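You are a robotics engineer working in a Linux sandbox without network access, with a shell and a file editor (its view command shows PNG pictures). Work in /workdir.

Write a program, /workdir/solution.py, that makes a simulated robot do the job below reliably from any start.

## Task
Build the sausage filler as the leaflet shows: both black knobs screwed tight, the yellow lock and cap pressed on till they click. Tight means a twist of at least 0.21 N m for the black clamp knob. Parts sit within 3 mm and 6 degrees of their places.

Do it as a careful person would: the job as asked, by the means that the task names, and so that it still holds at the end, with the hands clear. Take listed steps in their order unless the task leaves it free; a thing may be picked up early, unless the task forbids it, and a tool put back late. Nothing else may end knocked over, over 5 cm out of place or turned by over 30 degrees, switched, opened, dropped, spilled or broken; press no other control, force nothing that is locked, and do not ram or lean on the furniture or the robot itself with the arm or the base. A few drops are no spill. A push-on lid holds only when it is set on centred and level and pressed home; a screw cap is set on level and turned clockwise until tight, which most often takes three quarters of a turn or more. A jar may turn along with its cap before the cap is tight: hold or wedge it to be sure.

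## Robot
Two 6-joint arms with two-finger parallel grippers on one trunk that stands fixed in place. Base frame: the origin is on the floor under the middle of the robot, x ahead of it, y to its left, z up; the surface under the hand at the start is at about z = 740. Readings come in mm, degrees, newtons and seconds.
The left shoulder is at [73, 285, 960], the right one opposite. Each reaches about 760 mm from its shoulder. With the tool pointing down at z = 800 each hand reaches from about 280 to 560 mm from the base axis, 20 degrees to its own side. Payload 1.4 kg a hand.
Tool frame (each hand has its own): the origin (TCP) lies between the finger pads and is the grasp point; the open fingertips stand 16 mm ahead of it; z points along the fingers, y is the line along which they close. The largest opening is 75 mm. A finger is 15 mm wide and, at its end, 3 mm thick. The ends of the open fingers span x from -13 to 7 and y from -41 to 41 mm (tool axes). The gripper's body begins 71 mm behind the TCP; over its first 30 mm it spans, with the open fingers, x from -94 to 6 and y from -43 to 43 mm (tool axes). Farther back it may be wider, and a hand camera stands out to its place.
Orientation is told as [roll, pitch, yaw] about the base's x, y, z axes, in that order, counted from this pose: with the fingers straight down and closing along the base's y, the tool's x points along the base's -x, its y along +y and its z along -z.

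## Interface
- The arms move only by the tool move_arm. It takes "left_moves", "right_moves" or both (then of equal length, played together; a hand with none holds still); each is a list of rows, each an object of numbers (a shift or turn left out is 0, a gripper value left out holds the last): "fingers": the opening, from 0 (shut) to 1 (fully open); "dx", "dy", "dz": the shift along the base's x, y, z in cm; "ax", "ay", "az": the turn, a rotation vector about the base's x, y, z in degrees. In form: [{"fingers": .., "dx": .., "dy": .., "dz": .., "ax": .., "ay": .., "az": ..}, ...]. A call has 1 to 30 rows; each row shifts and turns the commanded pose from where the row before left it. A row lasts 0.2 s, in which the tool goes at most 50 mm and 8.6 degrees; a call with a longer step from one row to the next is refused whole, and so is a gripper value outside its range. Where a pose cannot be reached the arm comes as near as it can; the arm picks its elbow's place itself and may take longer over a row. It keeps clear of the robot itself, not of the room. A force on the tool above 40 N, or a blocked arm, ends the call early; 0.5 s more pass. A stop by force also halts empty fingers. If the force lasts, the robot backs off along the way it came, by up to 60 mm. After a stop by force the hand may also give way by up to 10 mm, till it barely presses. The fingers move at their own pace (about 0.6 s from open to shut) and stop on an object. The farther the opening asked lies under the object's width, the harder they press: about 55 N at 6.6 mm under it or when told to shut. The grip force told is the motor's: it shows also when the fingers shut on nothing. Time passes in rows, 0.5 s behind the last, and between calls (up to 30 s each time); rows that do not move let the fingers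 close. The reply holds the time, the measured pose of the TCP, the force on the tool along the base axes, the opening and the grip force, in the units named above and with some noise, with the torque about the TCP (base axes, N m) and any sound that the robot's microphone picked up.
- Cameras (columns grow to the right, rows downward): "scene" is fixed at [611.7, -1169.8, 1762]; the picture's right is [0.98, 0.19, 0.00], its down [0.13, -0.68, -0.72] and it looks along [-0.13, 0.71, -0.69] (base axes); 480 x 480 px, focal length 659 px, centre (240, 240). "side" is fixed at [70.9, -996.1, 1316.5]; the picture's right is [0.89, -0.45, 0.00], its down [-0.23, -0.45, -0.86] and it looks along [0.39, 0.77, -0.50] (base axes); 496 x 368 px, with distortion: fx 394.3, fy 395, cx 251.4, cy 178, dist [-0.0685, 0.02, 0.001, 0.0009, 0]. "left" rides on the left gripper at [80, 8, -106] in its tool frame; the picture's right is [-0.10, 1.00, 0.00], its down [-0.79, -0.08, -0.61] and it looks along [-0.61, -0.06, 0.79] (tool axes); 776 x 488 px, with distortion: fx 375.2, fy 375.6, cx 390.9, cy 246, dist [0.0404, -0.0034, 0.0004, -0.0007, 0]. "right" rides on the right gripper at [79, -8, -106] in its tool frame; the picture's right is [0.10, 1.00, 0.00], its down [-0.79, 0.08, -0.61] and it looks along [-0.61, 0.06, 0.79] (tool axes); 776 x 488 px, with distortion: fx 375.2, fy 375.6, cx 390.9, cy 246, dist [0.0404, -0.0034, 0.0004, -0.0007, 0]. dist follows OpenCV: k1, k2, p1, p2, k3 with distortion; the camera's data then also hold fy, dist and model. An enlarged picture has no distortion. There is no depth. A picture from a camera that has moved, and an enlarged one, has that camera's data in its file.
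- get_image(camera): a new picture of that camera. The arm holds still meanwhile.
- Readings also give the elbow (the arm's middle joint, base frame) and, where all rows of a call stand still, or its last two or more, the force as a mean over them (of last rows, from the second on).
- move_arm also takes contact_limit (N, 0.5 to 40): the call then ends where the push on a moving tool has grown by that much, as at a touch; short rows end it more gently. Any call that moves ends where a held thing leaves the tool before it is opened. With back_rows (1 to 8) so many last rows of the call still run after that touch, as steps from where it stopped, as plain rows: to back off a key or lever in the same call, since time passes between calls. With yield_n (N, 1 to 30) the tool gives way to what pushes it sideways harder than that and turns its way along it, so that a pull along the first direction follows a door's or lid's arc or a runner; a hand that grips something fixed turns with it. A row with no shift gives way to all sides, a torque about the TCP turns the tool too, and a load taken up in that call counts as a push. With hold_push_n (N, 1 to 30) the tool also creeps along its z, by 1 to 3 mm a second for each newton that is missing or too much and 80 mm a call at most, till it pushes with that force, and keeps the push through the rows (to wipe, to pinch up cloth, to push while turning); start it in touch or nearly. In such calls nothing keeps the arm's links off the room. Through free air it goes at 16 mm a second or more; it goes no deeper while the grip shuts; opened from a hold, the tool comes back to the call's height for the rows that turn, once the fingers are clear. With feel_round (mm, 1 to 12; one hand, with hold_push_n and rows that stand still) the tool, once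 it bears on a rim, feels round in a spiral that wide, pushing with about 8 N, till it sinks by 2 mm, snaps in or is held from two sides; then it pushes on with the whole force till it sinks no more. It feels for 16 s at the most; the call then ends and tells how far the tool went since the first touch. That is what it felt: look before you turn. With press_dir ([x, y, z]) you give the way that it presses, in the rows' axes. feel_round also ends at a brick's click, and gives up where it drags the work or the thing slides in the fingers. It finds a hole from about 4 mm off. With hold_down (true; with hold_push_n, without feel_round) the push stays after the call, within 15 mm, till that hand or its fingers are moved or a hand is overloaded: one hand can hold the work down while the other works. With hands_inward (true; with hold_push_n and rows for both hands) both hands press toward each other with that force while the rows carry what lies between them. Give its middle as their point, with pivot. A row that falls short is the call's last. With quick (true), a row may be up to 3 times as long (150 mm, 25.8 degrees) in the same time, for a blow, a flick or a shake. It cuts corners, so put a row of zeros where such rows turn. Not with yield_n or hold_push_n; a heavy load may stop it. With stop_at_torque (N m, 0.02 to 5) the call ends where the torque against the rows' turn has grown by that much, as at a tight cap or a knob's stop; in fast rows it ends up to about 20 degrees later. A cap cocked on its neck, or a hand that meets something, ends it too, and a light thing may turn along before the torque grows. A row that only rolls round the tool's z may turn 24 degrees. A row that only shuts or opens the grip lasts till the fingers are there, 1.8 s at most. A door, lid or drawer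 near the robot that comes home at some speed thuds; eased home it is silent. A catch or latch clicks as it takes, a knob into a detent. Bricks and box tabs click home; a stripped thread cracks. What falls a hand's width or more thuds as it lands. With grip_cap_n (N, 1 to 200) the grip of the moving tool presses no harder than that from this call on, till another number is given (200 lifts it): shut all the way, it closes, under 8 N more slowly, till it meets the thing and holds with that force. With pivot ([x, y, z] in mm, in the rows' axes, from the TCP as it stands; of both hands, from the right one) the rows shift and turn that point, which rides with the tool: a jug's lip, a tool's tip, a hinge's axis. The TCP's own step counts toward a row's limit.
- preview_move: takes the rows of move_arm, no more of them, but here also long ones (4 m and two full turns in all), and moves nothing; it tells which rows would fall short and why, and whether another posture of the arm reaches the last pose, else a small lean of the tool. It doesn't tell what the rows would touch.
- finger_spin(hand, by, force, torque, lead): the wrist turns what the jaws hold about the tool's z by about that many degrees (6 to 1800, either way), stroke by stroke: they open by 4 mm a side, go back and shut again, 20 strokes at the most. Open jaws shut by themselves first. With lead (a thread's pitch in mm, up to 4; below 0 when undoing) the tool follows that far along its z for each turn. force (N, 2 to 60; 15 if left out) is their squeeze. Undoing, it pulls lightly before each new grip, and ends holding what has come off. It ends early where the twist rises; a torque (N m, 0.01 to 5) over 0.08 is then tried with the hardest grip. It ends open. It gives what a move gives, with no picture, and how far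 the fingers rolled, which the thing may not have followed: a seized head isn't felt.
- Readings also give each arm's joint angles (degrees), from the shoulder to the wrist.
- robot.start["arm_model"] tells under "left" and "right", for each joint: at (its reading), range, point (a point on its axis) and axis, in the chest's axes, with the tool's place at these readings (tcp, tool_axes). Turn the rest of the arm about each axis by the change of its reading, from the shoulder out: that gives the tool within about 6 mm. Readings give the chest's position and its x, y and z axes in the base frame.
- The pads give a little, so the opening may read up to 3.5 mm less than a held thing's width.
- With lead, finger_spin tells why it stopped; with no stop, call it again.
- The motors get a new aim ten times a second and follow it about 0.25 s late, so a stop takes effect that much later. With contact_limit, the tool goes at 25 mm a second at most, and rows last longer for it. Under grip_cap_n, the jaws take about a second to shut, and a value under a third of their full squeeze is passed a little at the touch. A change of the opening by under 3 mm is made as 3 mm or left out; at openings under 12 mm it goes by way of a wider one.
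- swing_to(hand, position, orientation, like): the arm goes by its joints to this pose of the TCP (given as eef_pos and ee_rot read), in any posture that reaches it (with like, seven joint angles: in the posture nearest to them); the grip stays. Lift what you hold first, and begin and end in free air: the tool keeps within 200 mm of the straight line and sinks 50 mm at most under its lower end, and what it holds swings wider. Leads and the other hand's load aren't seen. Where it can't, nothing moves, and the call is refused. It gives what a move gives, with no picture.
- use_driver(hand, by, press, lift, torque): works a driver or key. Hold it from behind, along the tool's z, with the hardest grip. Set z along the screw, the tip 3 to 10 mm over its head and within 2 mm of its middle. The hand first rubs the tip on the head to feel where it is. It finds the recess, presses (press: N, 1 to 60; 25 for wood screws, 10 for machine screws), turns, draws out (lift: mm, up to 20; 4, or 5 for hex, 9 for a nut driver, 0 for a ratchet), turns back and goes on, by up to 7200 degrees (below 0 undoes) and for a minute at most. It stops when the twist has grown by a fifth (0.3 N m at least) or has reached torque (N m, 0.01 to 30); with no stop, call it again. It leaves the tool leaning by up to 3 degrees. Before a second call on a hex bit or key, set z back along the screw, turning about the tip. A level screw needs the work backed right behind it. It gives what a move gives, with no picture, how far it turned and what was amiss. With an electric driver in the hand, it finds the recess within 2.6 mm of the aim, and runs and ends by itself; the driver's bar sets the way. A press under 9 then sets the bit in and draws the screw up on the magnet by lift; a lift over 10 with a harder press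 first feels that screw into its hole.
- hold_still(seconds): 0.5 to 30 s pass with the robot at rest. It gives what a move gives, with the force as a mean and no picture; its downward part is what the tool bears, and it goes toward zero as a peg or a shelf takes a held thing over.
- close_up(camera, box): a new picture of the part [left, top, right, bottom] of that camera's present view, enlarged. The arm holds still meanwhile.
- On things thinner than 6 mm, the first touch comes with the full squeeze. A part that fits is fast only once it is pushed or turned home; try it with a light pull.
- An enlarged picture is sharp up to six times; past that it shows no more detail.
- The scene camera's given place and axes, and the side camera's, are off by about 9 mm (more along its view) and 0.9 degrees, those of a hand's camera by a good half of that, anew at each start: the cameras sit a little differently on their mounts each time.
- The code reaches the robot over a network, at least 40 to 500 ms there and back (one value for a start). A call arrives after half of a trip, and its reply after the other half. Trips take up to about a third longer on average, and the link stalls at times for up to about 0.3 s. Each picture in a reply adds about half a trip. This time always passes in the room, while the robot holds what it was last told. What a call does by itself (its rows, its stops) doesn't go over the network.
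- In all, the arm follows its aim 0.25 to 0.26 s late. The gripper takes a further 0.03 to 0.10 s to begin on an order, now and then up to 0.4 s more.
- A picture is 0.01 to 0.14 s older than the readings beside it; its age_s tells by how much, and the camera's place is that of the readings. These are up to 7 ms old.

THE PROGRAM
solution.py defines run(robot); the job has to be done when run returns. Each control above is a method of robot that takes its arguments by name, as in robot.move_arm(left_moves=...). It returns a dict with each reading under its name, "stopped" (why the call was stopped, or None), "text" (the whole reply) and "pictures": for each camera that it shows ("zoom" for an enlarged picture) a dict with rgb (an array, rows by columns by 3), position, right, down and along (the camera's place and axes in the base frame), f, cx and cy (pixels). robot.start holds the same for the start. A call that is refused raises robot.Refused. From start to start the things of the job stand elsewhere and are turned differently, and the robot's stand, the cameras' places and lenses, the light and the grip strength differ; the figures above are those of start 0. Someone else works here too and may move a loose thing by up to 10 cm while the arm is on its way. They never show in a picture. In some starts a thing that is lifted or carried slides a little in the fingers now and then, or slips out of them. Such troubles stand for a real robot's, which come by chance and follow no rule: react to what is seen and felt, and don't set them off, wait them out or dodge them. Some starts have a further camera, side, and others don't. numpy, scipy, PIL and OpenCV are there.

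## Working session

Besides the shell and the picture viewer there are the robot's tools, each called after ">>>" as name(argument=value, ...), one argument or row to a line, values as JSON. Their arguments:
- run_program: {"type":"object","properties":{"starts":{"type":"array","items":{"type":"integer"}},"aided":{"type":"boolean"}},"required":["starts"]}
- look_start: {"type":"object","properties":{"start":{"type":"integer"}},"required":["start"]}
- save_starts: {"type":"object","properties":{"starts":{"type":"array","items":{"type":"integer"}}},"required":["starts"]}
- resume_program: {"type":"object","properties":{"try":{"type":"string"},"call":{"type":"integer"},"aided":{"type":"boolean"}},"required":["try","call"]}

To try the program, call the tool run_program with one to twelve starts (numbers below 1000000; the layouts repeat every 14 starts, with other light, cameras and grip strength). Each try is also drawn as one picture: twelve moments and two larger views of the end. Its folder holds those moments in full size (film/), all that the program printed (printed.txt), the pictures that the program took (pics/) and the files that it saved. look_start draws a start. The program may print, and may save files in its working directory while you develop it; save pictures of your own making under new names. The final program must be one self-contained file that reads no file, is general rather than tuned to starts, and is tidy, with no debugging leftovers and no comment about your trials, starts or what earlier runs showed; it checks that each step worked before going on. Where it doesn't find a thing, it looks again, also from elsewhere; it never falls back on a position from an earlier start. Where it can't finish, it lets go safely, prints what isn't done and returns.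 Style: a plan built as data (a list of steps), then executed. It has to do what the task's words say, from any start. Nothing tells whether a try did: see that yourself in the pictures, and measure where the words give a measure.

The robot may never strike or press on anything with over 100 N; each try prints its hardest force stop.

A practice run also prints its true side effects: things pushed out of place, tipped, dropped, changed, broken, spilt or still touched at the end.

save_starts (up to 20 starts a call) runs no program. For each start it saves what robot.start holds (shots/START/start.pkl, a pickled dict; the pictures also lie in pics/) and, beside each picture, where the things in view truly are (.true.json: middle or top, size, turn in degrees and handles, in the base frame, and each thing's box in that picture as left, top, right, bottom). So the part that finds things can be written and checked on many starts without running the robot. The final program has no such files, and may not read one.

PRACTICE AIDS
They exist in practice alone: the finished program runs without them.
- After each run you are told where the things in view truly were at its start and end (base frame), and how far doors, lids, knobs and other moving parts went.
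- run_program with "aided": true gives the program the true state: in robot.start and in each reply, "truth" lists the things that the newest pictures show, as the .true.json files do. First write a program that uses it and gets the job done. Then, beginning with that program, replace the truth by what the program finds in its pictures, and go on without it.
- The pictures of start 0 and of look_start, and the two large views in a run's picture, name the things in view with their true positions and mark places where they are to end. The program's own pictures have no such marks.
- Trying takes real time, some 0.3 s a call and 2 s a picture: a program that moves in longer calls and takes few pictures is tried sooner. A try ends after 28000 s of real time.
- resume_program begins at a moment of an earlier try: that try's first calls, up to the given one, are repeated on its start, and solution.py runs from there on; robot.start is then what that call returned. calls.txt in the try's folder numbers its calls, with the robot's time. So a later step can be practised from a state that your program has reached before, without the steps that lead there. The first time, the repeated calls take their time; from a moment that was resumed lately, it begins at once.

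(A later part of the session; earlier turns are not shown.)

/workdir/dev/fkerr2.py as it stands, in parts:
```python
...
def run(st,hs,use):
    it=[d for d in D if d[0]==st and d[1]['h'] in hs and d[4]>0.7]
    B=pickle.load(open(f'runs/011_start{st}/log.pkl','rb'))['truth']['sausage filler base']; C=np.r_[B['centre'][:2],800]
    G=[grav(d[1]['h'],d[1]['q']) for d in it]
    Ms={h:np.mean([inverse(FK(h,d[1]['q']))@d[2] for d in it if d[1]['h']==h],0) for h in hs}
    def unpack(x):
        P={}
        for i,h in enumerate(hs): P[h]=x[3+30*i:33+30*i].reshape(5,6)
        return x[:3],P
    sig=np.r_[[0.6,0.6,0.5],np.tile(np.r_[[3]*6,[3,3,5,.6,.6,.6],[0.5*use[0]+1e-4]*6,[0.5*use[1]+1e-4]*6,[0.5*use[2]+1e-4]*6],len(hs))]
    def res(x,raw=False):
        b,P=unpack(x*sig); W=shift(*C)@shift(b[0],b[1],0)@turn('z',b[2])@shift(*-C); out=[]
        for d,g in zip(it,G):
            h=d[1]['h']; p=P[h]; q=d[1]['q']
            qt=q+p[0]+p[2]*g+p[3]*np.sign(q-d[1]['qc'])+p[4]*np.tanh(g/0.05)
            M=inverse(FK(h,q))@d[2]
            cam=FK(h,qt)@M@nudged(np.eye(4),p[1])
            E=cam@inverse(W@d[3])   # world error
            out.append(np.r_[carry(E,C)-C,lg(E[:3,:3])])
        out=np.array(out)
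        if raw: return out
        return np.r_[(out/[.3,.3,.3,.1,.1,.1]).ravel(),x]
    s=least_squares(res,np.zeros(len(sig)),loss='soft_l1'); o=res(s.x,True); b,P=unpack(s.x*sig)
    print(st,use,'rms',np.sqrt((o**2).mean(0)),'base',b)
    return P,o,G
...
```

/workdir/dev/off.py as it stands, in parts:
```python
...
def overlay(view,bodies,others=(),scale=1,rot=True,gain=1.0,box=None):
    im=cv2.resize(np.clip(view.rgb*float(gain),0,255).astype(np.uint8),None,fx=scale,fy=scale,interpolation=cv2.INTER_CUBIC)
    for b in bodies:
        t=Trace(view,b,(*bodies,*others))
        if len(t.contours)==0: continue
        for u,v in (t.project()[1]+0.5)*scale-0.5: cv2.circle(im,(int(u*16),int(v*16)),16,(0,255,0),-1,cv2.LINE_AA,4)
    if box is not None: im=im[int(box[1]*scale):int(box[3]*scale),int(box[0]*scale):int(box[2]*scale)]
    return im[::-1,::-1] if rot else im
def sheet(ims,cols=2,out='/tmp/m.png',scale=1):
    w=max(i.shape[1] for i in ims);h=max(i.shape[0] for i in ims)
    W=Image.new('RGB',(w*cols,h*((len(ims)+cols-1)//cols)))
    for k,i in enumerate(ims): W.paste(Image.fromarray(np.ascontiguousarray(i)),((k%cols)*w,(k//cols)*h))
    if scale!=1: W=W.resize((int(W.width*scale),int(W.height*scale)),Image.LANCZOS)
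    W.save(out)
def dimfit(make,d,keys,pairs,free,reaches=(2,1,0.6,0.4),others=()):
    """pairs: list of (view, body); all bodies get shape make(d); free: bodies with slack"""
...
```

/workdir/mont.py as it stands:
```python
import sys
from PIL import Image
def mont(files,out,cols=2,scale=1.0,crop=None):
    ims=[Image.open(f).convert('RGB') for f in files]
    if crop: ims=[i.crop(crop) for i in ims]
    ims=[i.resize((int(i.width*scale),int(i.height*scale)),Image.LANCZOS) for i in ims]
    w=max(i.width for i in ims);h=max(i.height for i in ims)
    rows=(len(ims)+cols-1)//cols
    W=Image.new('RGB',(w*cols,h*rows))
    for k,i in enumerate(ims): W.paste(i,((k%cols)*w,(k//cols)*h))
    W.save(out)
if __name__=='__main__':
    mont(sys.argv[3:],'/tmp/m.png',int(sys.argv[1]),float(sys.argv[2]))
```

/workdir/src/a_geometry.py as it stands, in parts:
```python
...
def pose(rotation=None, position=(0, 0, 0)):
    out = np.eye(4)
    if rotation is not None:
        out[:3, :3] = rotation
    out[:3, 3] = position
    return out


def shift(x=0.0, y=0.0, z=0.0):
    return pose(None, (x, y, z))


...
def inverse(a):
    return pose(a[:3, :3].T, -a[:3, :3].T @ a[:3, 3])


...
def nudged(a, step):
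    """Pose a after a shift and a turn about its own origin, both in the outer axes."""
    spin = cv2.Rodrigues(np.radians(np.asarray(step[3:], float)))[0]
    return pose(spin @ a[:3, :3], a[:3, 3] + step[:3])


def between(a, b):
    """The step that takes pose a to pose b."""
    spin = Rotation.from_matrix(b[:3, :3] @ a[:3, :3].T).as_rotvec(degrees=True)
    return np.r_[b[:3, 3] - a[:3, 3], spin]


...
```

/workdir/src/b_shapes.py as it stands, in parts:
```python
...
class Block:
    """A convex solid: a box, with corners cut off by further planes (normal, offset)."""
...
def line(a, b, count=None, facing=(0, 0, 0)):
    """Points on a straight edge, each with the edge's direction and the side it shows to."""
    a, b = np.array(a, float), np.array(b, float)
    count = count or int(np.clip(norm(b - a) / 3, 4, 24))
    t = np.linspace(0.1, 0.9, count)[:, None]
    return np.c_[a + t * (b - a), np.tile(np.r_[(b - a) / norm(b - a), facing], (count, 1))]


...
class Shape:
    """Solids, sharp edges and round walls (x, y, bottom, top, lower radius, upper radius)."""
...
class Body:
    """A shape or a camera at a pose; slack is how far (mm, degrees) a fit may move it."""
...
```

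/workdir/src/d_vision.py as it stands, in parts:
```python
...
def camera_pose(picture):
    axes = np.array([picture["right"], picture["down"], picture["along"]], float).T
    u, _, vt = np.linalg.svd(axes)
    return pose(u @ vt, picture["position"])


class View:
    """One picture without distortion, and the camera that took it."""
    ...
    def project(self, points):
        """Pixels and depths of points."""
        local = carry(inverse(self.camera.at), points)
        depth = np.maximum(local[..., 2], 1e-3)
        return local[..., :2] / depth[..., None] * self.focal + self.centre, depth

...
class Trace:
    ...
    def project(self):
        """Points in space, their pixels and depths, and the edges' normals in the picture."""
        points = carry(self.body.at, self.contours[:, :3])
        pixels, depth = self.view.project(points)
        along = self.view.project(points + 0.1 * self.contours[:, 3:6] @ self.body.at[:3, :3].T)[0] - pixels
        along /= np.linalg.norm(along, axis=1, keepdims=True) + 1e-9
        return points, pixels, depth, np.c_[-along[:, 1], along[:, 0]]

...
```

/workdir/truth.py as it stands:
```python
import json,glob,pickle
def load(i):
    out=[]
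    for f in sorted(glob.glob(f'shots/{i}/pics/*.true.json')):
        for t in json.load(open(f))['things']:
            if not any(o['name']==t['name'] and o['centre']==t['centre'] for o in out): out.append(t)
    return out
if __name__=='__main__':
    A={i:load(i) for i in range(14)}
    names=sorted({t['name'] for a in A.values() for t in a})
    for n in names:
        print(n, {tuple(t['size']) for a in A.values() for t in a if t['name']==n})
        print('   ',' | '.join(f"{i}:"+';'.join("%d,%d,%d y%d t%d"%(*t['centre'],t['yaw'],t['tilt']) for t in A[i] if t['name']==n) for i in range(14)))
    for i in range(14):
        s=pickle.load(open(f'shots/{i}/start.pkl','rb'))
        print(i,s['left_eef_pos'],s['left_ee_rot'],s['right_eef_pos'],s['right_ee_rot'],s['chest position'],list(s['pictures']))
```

View /tmp/m.png

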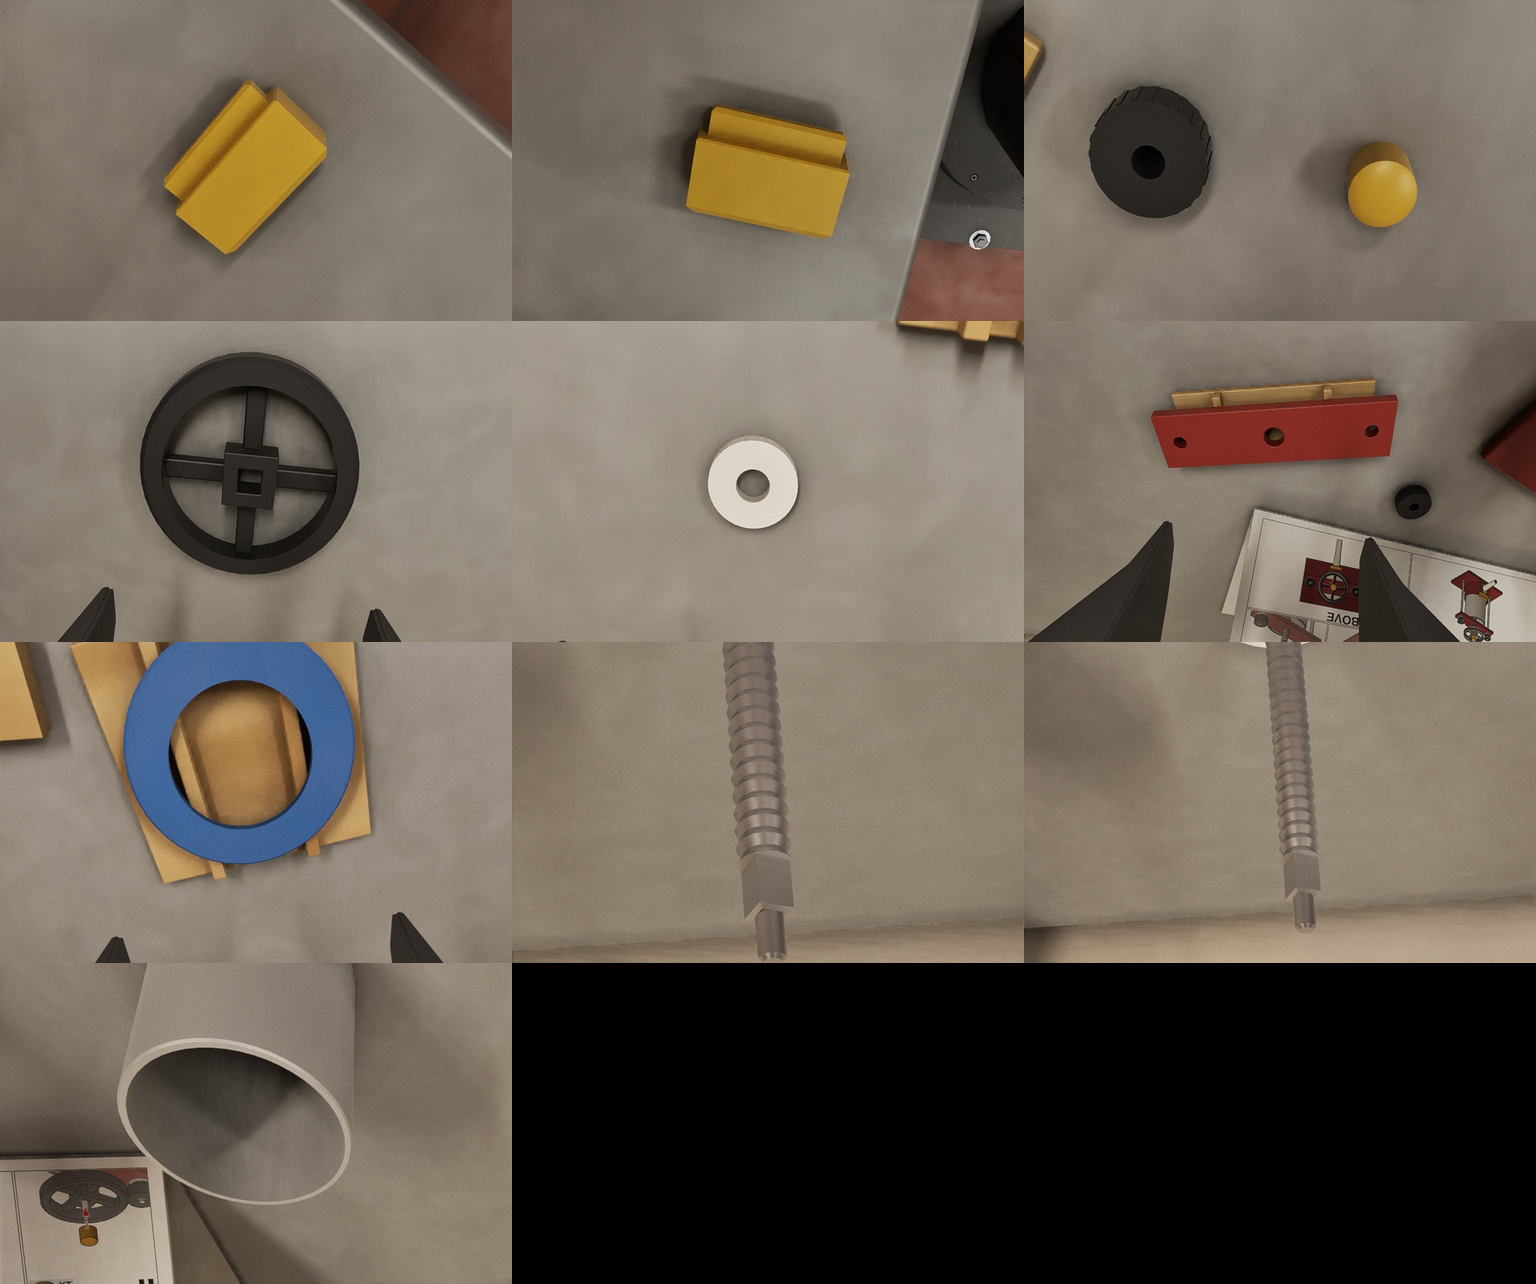

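```bash
cd /workdir; python3 truth.py
```

```text
black clamp knob {(30.0, 30.0, 17.0)}
    0:373,-207,748 y1 t0;638,-260,748 y-173 t0 | 1:409,-39,748 y-16 t0;517,-130,748 y10 t0 | 2:209,-207,748 y-174 t0;561,-263,748 y-161 t0 | 3:257,-181,748 y-107 t0;636,-338,748 y-21 t0 | 4:465,103,748 y175 t0;501,-204,748 y2 t0 | 5:229,74,748 y-92 t0;473,84,748 y-107 t0 | 6:478,-283,748 y123 t0;417,-40,748 y-69 t0 | 7:640,-285,748 y-176 t0;732,-233,748 y148 t0 | 8:248,-207,748 y2 t0;387,-373,748 y-171 t0 | 9:553,-338,748 y-172 t0;419,-111,748 y-148 t0 | 10:326,-80,748 y-132 t0;391,-19,748 y70 t0 | 11:201,-453,748 y-109 t0;600,-172,748 y-68 t0 | 12:451,-312,748 y-161 t0;576,-595,748 y-179 t0 | 13:451,-333,748 y-92 t0;382,-74,748 y-112 t0
blue sealing ring {(90.0, 90.0, 4.0)}
    0:420,264,756 y-80 t0 | 1:472,436,756 y-92 t0 | 2:434,220,756 y-61 t0 | 3:416,243,756 y-92 t0 | 4:429,407,756 y-89 t0 | 5:246,312,756 y-47 t0 | 6:344,358,756 y-107 t0 | 7:420,210,756 y-90 t0 | 8:363,319,756 y-94 t0 | 9:481,302,756 y-104 t0 | 10:436,406,756 y-106 t0 | 11:415,120,756 y-56 t0 | 12:414,255,756 y-68 t0 | 13:455,337,756 y-93 t0
filler barrel {(90.0, 90.0, 110.0)}
    0:641,125,795 y160 t0 | 1:711,269,795 y-87 t0 | 2:675,-46,795 y122 t0 | 3:506,56,795 y-116 t0 | 4:629,332,795 y14 t0 | 5:454,382,795 y-108 t0 | 6:586,172,795 y-57 t0 | 7:717,-98,795 y-141 t0 | 8:723,117,795 y129 t0 | 9:680,-190,795 y45 t0 | 10:551,248,795 y-100 t0 | 11:607,8,795 y-25 t0 | 12:363,-158,795 y-177 t0 | 13:597,124,795 y-174 t0
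filling nozzle {(36.0, 90.0, 36.0)}
    0:523,26,753 y-100 t7 | 1:362,250,753 y-151 t7 | 2:223,-71,753 y-180 t7 | 3:314,267,753 y-23 t7 | 4:372,139,753 y28 t7 | 5:397,20,753 y82 t7 | 6:304,-78,753 y175 t7 | 7:627,202,753 y-56 t7 | 8:357,-88,753 y135 t7 | 9:542,-178,753 y-54 t7 | 10:671,83,753 y-144 t7 | 11:267,-185,753 y42 t7 | 12:713,-99,753 y99 t7 | 13:362,196,753 y5 t7
hand wheel {(90.0, 90.0, 14.0)}
    0:402,-561,747 y2 t0 | 1:462,-336,747 y-156 t0 | 2:297,-608,747 y117 t0 | 3:475,-564,747 y86 t0 | 4:414,-331,747 y141 t0 | 5:612,-270,747 y-62 t0 | 6:369,-391,747 y-180 t0 | 7:512,-507,747 y92 t0 | 8:300,-469,747 y-148 t0 | 9:437,-536,747 y-142 t0 | 10:610,-418,747 y-68 t0 | 11:494,-610,747 y-102 t0 | 12:363,-552,747 y58 t0 | 13:529,-462,747 y54 t0
lock rest {(60.0, 36.0, 12.0)}
    0:390,160,746 y-90 t0 | 1:440,310,746 y-90 t0 | 2:290,60,746 y-90 t0 | 3:340,110,746 y-90 t0 | 4:440,310,746 y-90 t0 | 5:233,177,746 y-45 t0 | 6:340,210,746 y-90 t0 | 7:440,110,746 y-90 t0 | 8:340,210,746 y-90 t0 | 9:440,160,746 y-90 t0 | 10:390,260,746 y-90 t0 | 11:290,60,746 y-90 t0 | 12:390,110,746 y-90 t0 | 13:440,210,746 y-90 t0
nozzle rest {(56.0, 90.0, 15.0)}
    0:430,70,748 y-90 t0 | 1:480,220,748 y-90 t0 | 2:330,-30,748 y-90 t0 | 3:380,20,748 y-90 t0 | 4:480,220,748 y-90 t0 | 5:325,141,748 y-45 t0 | 6:329,45,748 y-107 t0 | 7:480,20,748 y-90 t0 | 8:380,120,748 y-90 t0 | 9:480,70,748 y-90 t0 | 10:430,170,748 y-90 t0 | 11:330,-30,748 y-90 t0 | 12:430,20,748 y-90 t0 | 13:480,120,748 y-90 t0
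nylon washer {(24.0, 24.0, 4.0)}
    0:453,-368,742 y61 t0;318,-423,742 y117 t0 | 1:390,-120,742 y51 t0;349,-279,742 y-119 t0 | 2:456,-364,742 y-70 t0;222,-260,742 y-176 t0 | 3:261,-321,742 y-47 t0;352,-494,742 y-95 t0 | 4:369,-46,742 y-31 t0;420,37,742 y-162 t0 | 5:464,-83,742 y-53 t0;654,-292,751 y-75 t70 | 6:320,13,746 y7 t22;440,-92,742 y-21 t0 | 7:378,-499,742 y-166 t0;598,-631,742 y-103 t0 | 8:280,-36,742 y-109 t0;370,3,742 y-152 t0 | 9:459,-52,742 y57 t0;533,-257,742 y20 t0 | 10:535,-156,742 y67 t0;427,-284,742 y-111 t0 | 11:534,-494,742 y170 t0;251,-303,742 y-11 t0 | 12:348,-46,742 y108 t0;327,-505,742 y58 t0 | 13:443,-116,742 y148 t0;345,-299,742 y159 t0
piston {(82.0, 82.0, 179.0)}
    0:631,299,829 y65 t0 | 1:603,468,829 y171 t0 | 2:571,132,829 y86 t0 | 3:601,-206,829 y-39 t0 | 4:695,490,829 y23 t0 | 5:277,468,829 y-9 t0 | 6:529,322,829 y-133 t0 | 7:733,66,829 y-169 t0 | 8:525,323,829 y-74 t0 | 9:605,266,829 y9 t0 | 10:756,229,829 y97 t0 | 11:462,-57,829 y9 t0 | 12:597,29,829 y157 t0 | 13:661,364,829 y-123 t0
red bridge {(176.0, 44.0, 10.0)}
    0:580,-393,761 y-79 t0 | 1:690,-201,761 y-94 t0 | 2:438,-487,761 y-120 t0 | 3:531,-411,761 y-95 t0 | 4:631,-174,761 y-72 t0 | 5:605,-39,761 y-23 t0 | 6:572,-250,761 y-103 t0 | 7:552,-345,761 y-91 t0 | 8:503,-338,761 y-93 t0 | 9:628,-384,761 y-84 t0 | 10:636,-253,761 y-92 t0 | 11:426,-445,761 y-114 t0 | 12:564,-402,761 y-86 t0 | 13:612,-291,761 y-95 t0
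sausage filler base {(190.0, 130.0, 203.0)}
    0:525,-126,841 y-24 t0 | 1:628,18,841 y117 t0 | 2:399,-200,841 y6 t0 | 3:385,-169,841 y-104 t0 | 4:633,46,841 y-81 t0 | 5:538,209,841 y-137 t0 | 6:577,-36,841 y105 t0 | 7:472,-152,841 y-169 t0 | 8:532,-52,841 y114 t0 | 9:637,7,841 y-83 t0 | 10:514,-11,841 y89 t0 | 11:414,-232,841 y-88 t0 | 12:515,-150,841 y-90 t0 | 13:562,-69,841 y94 t0
seal board {(100.0, 100.0, 14.0)}
    0: | 1: | 2: | 3: | 4:429,407,747 y-89 t0 | 5:246,312,747 y-47 t0 | 6: | 7: | 8: | 9: | 10: | 11: | 12: | 13:
washer rest {(96.0, 40.0, 14.0)}
    0:390,-290,747 y-90 t0 | 1:440,-140,747 y-90 t0 | 2:290,-390,747 y-90 t0 | 3:340,-340,747 y-90 t0 | 4: | 5: | 6:340,-240,747 y-90 t0 | 7:440,-340,747 y-90 t0 | 8:340,-240,747 y-90 t0 | 9:440,-290,747 y-90 t0 | 10:390,-190,747 y-90 t0 | 11:290,-390,747 y-90 t0 | 12:390,-340,747 y-90 t0 | 13:440,-240,747 y-90 t0
yellow nozzle lock {(40.0, 13.0, 27.0)}
    0:297,-84,746 y175 t90 | 1:385,143,746 y2 t90 | 2:379,97,746 y86 t90 | 3:644,170,746 y-9 t90 | 4:480,20,746 y71 t90 | 5:348,-65,746 y-178 t90 | 6:423,220,746 y-128 t90 | 7:355,19,746 y3 t90 | 8:236,-105,746 y-86 t90 | 9:385,-35,746 y134 t90 | 10:560,158,746 y146 t90 | 11:219,112,746 y-56 t90 | 12:685,146,746 y-19 t90 | 13:554,408,746 y162 t90
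yellow spindle cap {(18.0, 18.0, 17.0)}
    0:344,-153,748 y-119 t0 | 1:524,-224,748 y-111 t0 | 2:526,-366,748 y-60 t0 | 3:355,-419,748 y120 t0 | 4:422,-45,748 y-37 t0 | 5:707,66,748 y44 t0 | 6:515,-463,748 y-138 t0 | 7:357,-314,748 y-162 t0 | 8:599,-259,748 y-20 t0 | 9:402,-173,748 y173 t0 | 10:387,41,748 y173 t0 | 11:344,-391,748 y19 t0 | 12:564,-283,748 y61 t0 | 13:370,-413,748 y-57 t0
0 [272.7, 15.0, 980.2] [-0.2, -0.8, -0.9] [295.7, -261.1, 976.3] [0.3, 0.1, 0.3] [0.3, 0.0, 960.0] ['scene', 'right', 'left', 'side']
1 [294.2, 156.2, 976.0] [-0.5, 0.4, -0.2] [307.8, -123.2, 977.1] [0.4, 0.3, 0.7] [0.0, -0.0, 959.9] ['scene', 'right', 'left', 'side']
2 [272.0, 23.6, 978.7] [0.0, -0.5, -0.7] [193.4, -528.0, 974.8] [0.0, 0.0, -0.7] [0.0, 0.1, 959.9] ['scene', 'right', 'left', 'side']
3 [270.2, 35.6, 978.5] [-0.1, -0.5, -0.7] [302.6, -254.0, 1016.1] [0.4, 0.0, 0.2] [0.0, 0.0, 959.9] ['scene', 'right', 'left', 'side']
4 [354.0, 231.1, 976.9] [-0.5, 0.1, -0.2] [252.2, -98.6, 1011.2] [0.5, 0.3, 0.7] [0.1, -0.1, 960.1] ['scene', 'right', 'left', 'side']
5 [339.3, 203.2, 977.0] [0.2, -0.3, -0.6] [295.7, -413.2, 974.7] [-0.4, 0.3, -0.6] [0.1, 0.0, 960.0] ['scene', 'right', 'left', 'side']
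6 [253.6, 97.7, 1003.8] [0.2, 1.3, -0.7] [295.6, -153.8, 976.2] [0.6, 0.2, 0.3] [0.0, -0.1, 960.1] ['scene', 'right', 'left', 'side']
7 [272.0, 20.4, 978.9] [0.0, -0.6, -0.7] [276.9, -335.0, 976.4] [-0.1, -0.2, 0.9] [0.0, -0.1, 959.8] ['scene', 'right', 'left', 'side']
8 [266.3, 64.8, 977.2] [0.3, -0.4, -0.5] [327.6, -218.1, 976.6] [0.6, 0.3, 0.2] [-0.0, -0.1, 959.9] ['scene', 'right', 'left', 'side']
9 [262.5, 76.4, 976.8] [0.2, -0.3, -0.6] [326.3, -222.7, 1005.5] [0.4, -0.1, 0.3] [-0.1, 0.1, 960.1] ['scene', 'right', 'left', 'side']
10 [293.8, 157.8, 976.4] [-0.4, 0.3, -0.3] [307.9, -123.4, 976.8] [0.4, 0.3, 0.7] [0.0, -0.1, 960.1] ['scene', 'right', 'left', 'side']
11 [271.0, -21.4, 979.0] [-0.2, -0.7, -0.8] [287.5, -334.8, 975.3] [0.5, 0.0, 0.9] [0.0, -0.0, 960.1] ['scene', 'right', 'left', 'side']
12 [260.8, 77.4, 976.5] [-0.1, 0.0, -0.7] [223.6, -502.8, 973.5] [-0.3, 0.6, -0.7] [-0.1, -0.0, 960.1] ['scene', 'right', 'left', 'side']
13 [305.0, 132.2, 998.5] [-0.5, 0.2, -0.5] [311.9, -114.2, 977.3] [0.6, 0.1, 0.6] [-0.1, -0.0, 959.8] ['scene', 'right', 'left', 'side']
```

```bash
cd /workdir; ls runs; ls runs/00[1-3]*/pics | head -60 | tr '\n' ' '
```

```text
002_start1
003_start0
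004_start0
005_start0
006_start0
007_start0
008_start0
009_start1
009_start6
009_start9
010_start1
010_start6
011_start0
011_start10
011_start8
runs/002_start1/pics: 000_left.json 000_left.png 000_right.json 000_right.png 000_scene.json 000_scene.png 000_side.json 000_side.png  runs/003_start0/pics: 000_left.json 000_left.png 000_right.json 000_right.png 000_scene.json 000_scene.png 000_side.json 000_side.png 001_zoom.json 001_zoom.png 002_zoom.json 002_zoom.png 003_zoom.json 003_zoom.png 004_zoom.json 004_zoom.png 005_zoom.json 005_zoom.png 006_zoom.json 006_zoom.png 007_zoom.json 007_zoom.png 008_zoom.json 008_zoom.png 010_right.json 010_right.png 
```

```bash
cd /workdir; for r in 003 004 005; do echo $r; ls runs/${r}_start0/pics/*.png | xargs -n1 basename | tr '\n' ' '; done; python3 mont.py 5 0.35 runs/004_start0/pics/*zoom.png runs/005_start0/pics/*zoom.png
```

```text
003
000_left.png 000_right.png 000_scene.png 000_side.png 001_zoom.png 002_zoom.png 003_zoom.png 004_zoom.png 005_zoom.png 006_zoom.png 007_zoom.png 008_zoom.png 010_right.png 004
000_left.png 000_right.png 000_scene.png 000_side.png 002_right.png 003_zoom.png 004_zoom.png 005_zoom.png 006_zoom.png 007_zoom.png 008_zoom.png 009_zoom.png 010_zoom.png 005
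000_left.png 000_right.png 000_scene.png 000_side.png 006_zoom.png 011_zoom.png 016_zoom.png 021_zoom.png 026_zoom.png 031_zoom.png 036_right.png 037_zoom.png 038_zoom.png 043_right.png 044_zoom.png 045_zoom.png 050_right.png 051_zoom.png 052_zoom.png 059_zoom.png 064_zoom.png 069_left.png 070_zoom.png 071_zoom.png 076_zoom.png 
```

View /tmp/m.png

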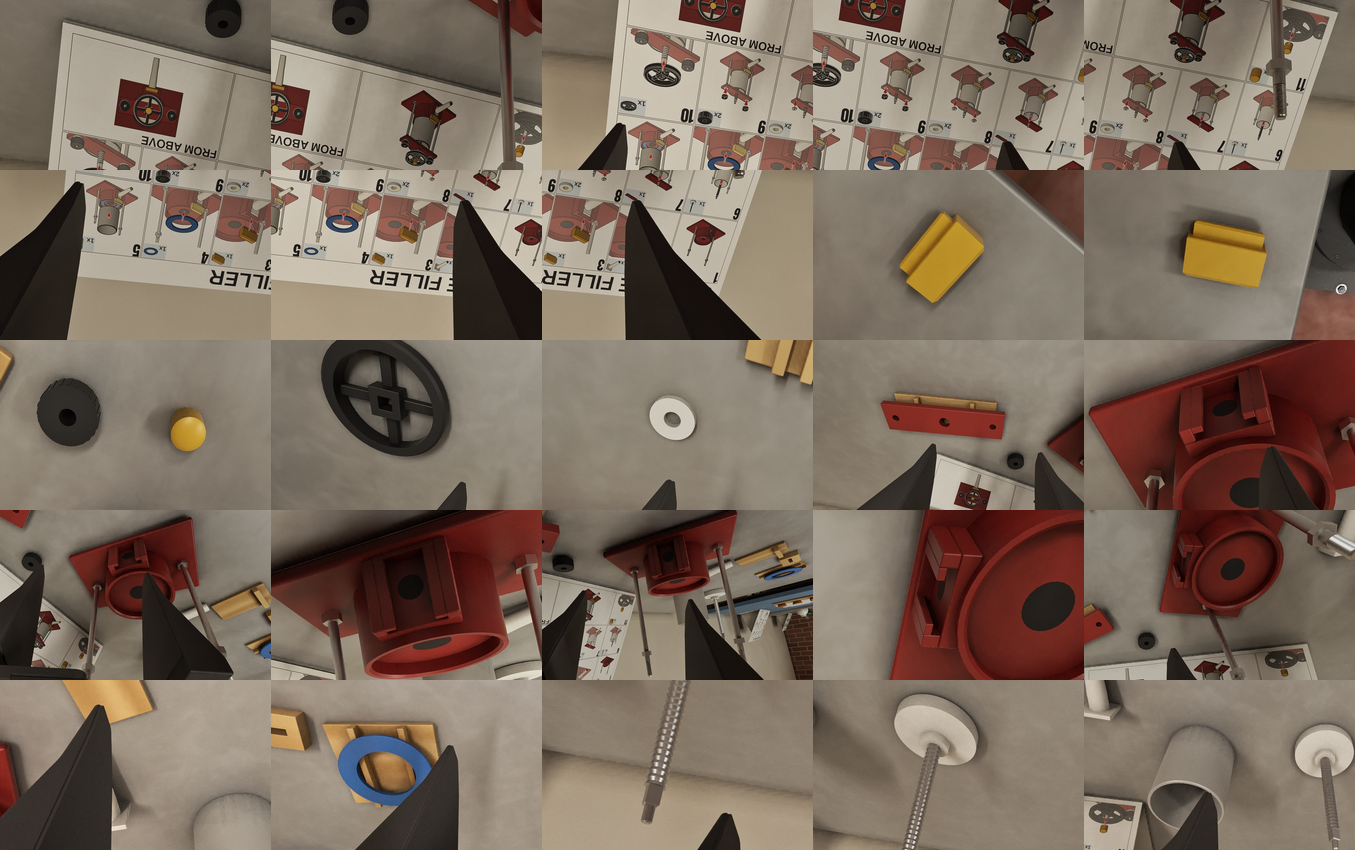

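```bash
cd /workdir; python3 - <<'EOF'
from PIL import Image
P='runs/004_start0/pics/'
a=Image.open(P+'004_zoom.png').crop((330,220,640,488)).rotate(180).resize((775,670),Image.LANCZOS)
b=Image.open(P+'009_zoom.png').crop((130,60,560,260)).rotate(180).resize((860,400),Image.LANCZOS)
c=Image.open(P+'003_zoom.png').crop((300,170,580,410)).rotate(180).resize((420,360),Image.LANCZOS)
d=Image.open(P+'010_zoom.png').crop((0,60,260,260)).rotate(180).resize((440,338),Image.LANCZOS)
W=Image.new('RGB',(1640,760));W.paste(a,(0,0));W.paste(b,(780,0));W.paste(c,(780,400));W.paste(d,(1200,400));W.save('/tmp/m.png')
EOF
```

```text
(no output)
```

View /tmp/m.png

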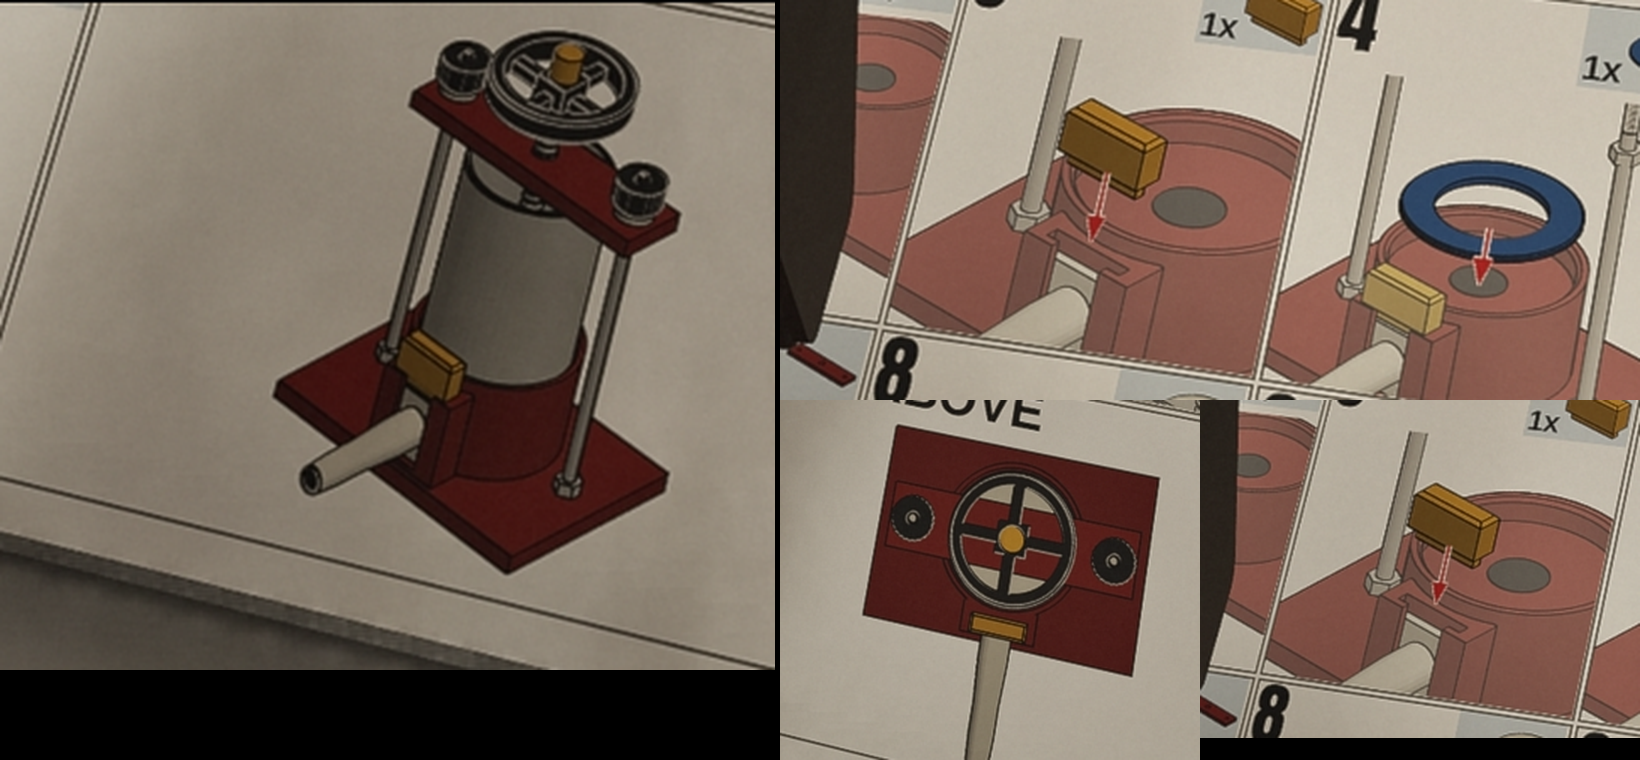

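```bash
cd /workdir; python3 - <<'EOF'
exec(open('dev/off.py').read())
L=pickle.load(open('runs/011_start8/log.pkl','rb'))['log']
F=[l for l in L if 'f' in l]
print([(l['h'],l['f'],l['pic']['f'],l['pic']['cx'],l['pic']['cy']) for l in F]); print({k:v for k,v in F[0]['pic'].items() if k!='rgb'})
g=lambda im:(255*(im/255.)**0.55).astype(np.uint8)
sheet([g(F[i]['pic']['rgb']) for i in (4,5,6,7)])
EOF
ls runs/008_start0/pics/*.png | xargs -n1 basename | tr '\n' ' '
```

```text
[('left', 75.0, 828.4, 387.3, 213.1), ('left', 45.0, 828.4, 387.3, 213.1), ('left', 15.0, 828.4, 387.3, 213.1), ('left', 0.0, 828.4, 387.3, 213.1), ('right', 75.0, 828.4, 387.3, 213.1), ('right', 45.0, 828.4, 387.3, 213.1), ('right', 15.0, 828.4, 387.3, 213.1), ('right', 0.0, 828.4, 387.3, 213.1)]
{'position': array([ 253.4,   42.7, 1040.9]), 'right': array([0.49, 0.84, 0.23]), 'down': array([ 0.25, -0.38,  0.89]), 'along': array([ 0.84, -0.38, -0.4 ]), 'f': 828.4, 'cx': 387.3, 'cy': 213.1, 'age_s': 0.033}
000_left.png 000_right.png 000_scene.png 000_side.png 007_zoom.png 013_zoom.png 019_zoom.png 026_zoom.png 033_zoom.png 043_right.png 051_left.png 060_zoom.png 
```

View /tmp/m.png

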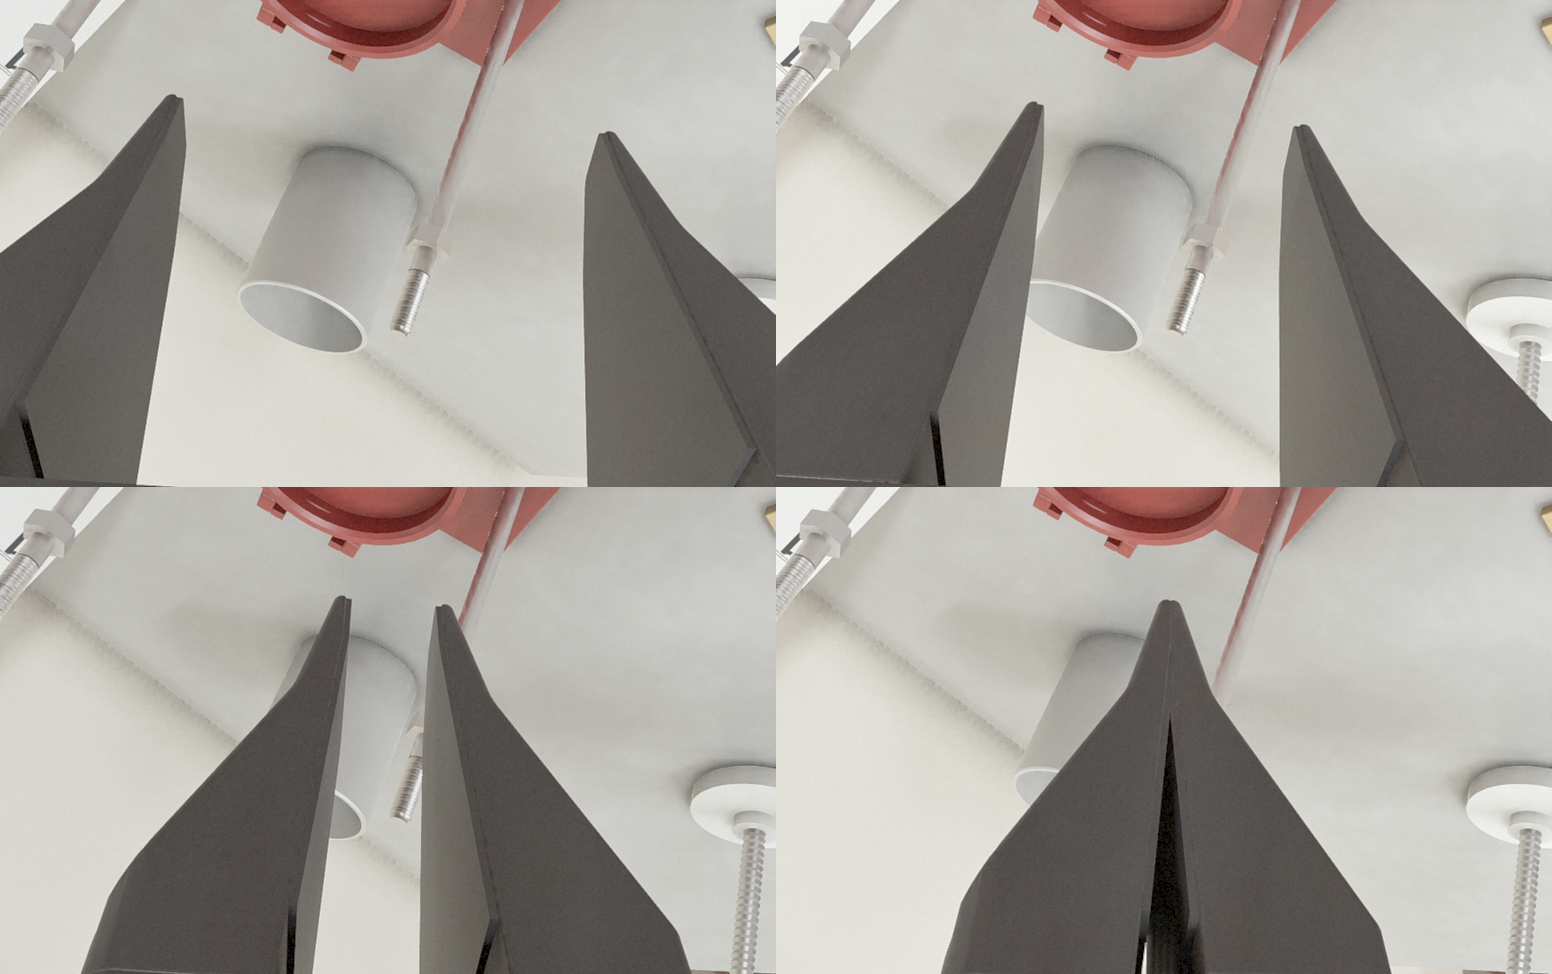

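```bash
cd /workdir; cat > dev/fingerfit.py <<'EOF'
exec(open('dev/off.py').read())
from scipy.optimize import least_squares
F={st:[l for l in pickle.load(open(f'runs/011_start{st}/log.pkl','rb'))['log'] if 'f' in l] for st in (0,8,10)}
def mount(l): return inverse(pose(l['pose'][1],l['pose'][0]))@camera_pose(l['pic'])
print(repr(F[8][4]['pic']['right'].tolist()),F[8][4]['pose'][0].tolist())
for h in ('left','right'):
    Ms=[mount(l) for st in F for l in F[st] if l['h']==h]
    print(h,np.round(np.mean(Ms,0),4).tolist(),np.std(Ms,0)[:3,3])
M=mount(F[8][4])@nudged(np.eye(4),np.array([1.0,2.5,-8.2,.39,-.45,-.46]))
v=View(F[8][4]['pic'],Body(None,M))
clicks={'tip':[(75,-1,170,95),(75,1,611,132),(45,-1,255,102),(45,1,529,125),(15,-1,339,108),(15,1,447,118)],
'tipin':[(75,-1,182,98),(75,1,599,134),(45,-1,267,105),(45,1,517,127),(15,-1,351,111),(15,1,436,118)],
'k1':[(75,-1,101,177),(75,1,678,221),(45,-1,198,186),(45,1,586,217),(15,-1,295,198),(15,1,493,213),(0,-1,352,200),(0,1,437,208)],
'k2':[(15,-1,125,383),(15,1,660,420),(0,-1,191,388),(0,1,586,415)],
'k3':[(15,-1,109,410),(15,1,678,443),(0,-1,183,415),(0,1,603,443)],
'l1':[(75,-1,186,145),(75,1,585,182),(45,-1,268,150),(45,1,507,173)],
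'l2':[(75,-1,174,250),(75,1,583,280),(45,-1,257,255),(45,1,504,275)],
'l3':[(75,-1,141,455),(75,1,587,485),(45,-1,227,465),(45,1,504,485)],
'in':[(75,-1,21,402),(75,1,754,447),(45,-1,156,412),(45,1,622,441),(15,-1,292,418),(15,1,493,430)]}
for k,c in clicks.items():
    c=np.array(c,float)
    r=lambda x:(v.project(np.c_[x[0]+0*c[:,0],c[:,1]*(c[:,0]/2+x[1]),x[2]+0*c[:,0]])[0]-c[:,2:]).ravel()
    s=least_squares(r,[0,0,0]); print(k,s.x,np.abs(s.fun).max())
EOF
python3 dev/fingerfit.py
```

```text
[-0.6985, 0.6281, -0.3429] [401.3, -86.2, 981.2]
left [[-0.0968, -0.7869, -0.6094, 79.6997], [0.9953, -0.0766, -0.0591, 7.8953], [-0.0001, -0.6123, 0.7906, -106.3798], [0.0, 0.0, 0.0, 1.0]] [0.15 0.2  0.15]
right [[0.098, -0.7871, -0.6089, 79.5987], [0.9952, 0.0773, 0.0602, -7.6392], [-0.0003, -0.6119, 0.7909, -106.1394], [0.0, 0.0, 0.0, 1.0]] [0.22 0.31 0.05]
tip [ 7.13  2.18 14.61] 2.2626182716563363
tipin [ 6.77  0.07 14.47] 1.9755840963888858
k1 [  8.01   6.89 -13.31] 6.458684664412033
k2 [ 11.73  21.77 -54.74] 4.1076454998021745
k3 [ 14.8   21.42 -60.65] 5.444167034120369
l1 [-2.33 -0.44 12.85] 1.848167406593518
l2 [-14.56  -0.51  -1.9 ] 2.75431725361193
l3 [-36.57   0.53 -29.86] 4.600757616221927
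in [  8.58   3.47 -55.41] 5.886814754574743
```

```bash
cd /workdir; cat > dev/fingerfit.py <<'EOF'
exec(open('dev/off.py').read())
from scipy.optimize import least_squares
F={st:[l for l in pickle.load(open(f'runs/011_start{st}/log.pkl','rb'))['log'] if 'f' in l] for st in (0,8,10)}
def mount(l): return inverse(pose(l['pose'][1],l['pose'][0]))@camera_pose(l['pic'])
def make(d):
    globals().update(d)
    e=[line((fx,ty,tz-1),(fx+dx1,k1y,k1z),12),line((fx+dx1,k1y,k1z),(fx+dx2,k2y,k2z),16),line((fx,0.3,tz),(fx,2,tz),4),
       line((l1x,ly,l1z),(l2x,ly,l2z),12,(0,-1,0)),line((l2x,ly,l2z),(l3x,ly+l3y,l3z),16,(0,-1,0)),line((fx-1,ly,tz),(l1x,ly,l1z),6,(0,-1,0))]
    return Shape([Block((0,50,-300),(1,51,-299))],e)
d=dict(fx=6.5,dx1=0,dx2=0,ty=2.6,tz=16,k1y=7,k1z=-13,k2y=21.8,k2z=-57,l1x=-3,l1z=14,l2x=-15,l2z=-1,l3x=-36,l3z=-29,ly=0,l3y=0.5)
K={(0,'right'):[4.4,-1.9,-5.6,.18,-.09,-.41],(8,'left'):[-1.4,.3,8.3,.1,-.18,.15],(8,'right'):[1,2.5,-8.2,.39,-.45,-.46],(10,'left'):[-2.8,-3.8,-4.8,.73,-.15,.3],(10,'right'):[.8,-3.1,-3.5,-.13,-.42,-.6],(0,'left'):[0]*6}
pairs=[];cams={};M0={}
for (st,h),k in K.items():
    ls=[l for l in F[st] if l['h']==h]; M0[st,h]=mount(ls[0]); cams[st,h]=c=Body(None,M0[st,h]@nudged(np.eye(4),np.array(k,float)),(4,4,6,.6,.6,.6))
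    vs=[View(l['pic'],c) for l in ls]
    for l,v in zip(ls,vs):
        bs=[Body(make(d),np.diag([1,s,1,1.])@shift(0,l['f']/2,0)) for s in (1,-1)]
        if l is ls[0]:
            for r in (8,5,3): fit([v],bs,reaches=(r,))
        if l['f']>10: pairs+=[(v,b) for b in bs]
for i in range(2): dimfit(make,d,[k for k in d if k not in('fx','tz','dx1','dx2')],pairs,list(cams.values()),reaches=(2,1.5,1,.6))
for k,c in cams.items(): print(k,between(np.eye(4),inverse(M0[k])@c.at),K[k])
sheet([overlay(pairs[i][0],[pairs[i][1],pairs[i+1][1]],rot=False,gain=1.3) for i in (0,8,16,32)])
EOF
python3 dev/fingerfit.py
```

```text
{'ty': 3.08, 'k1y': 7.63, 'k1z': -11.45, 'k2y': 25.72, 'k2z': -55.54, 'l1x': -4.35, 'l1z': 16.14, 'l2x': -17.03, 'l2z': 2.31, 'l3x': -39.78, 'l3z': -22.32, 'ly': 0.07, 'l3y': 1.51} rms px 0.36
{'ty': 3.09, 'k1y': 7.64, 'k1z': -11.38, 'k2y': 25.31, 'k2z': -54.37, 'l1x': -4.33, 'l1z': 16.16, 'l2x': -17.0, 'l2z': 2.32, 'l3x': -38.97, 'l3z': -21.49, 'ly': 0.07, 'l3y': 1.47} rms px 0.36
(0, 'right') [ 3.95 -1.64 -3.87  1.01 -0.2   0.1 ] [4.4, -1.9, -5.6, 0.18, -0.09, -0.41]
(8, 'left') [-0.73  0.23  8.77  0.61 -0.25 -0.13] [-1.4, 0.3, 8.3, 0.1, -0.18, 0.15]
(8, 'right') [ 0.81  3.79 -7.05  1.05 -0.48  0.08] [1, 2.5, -8.2, 0.39, -0.45, -0.46]
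(10, 'left') [-1.56 -2.88 -4.09  1.5  -0.26 -0.03] [-2.8, -3.8, -4.8, 0.73, -0.15, 0.3]
(10, 'right') [-0.25 -1.8  -6.63  0.08 -0.36 -0.14] [0.8, -3.1, -3.5, -0.13, -0.42, -0.6]
(0, 'left') [-0.72 -5.15  3.61  0.4  -0.05  0.19] [0, 0, 0, 0, 0, 0]
```

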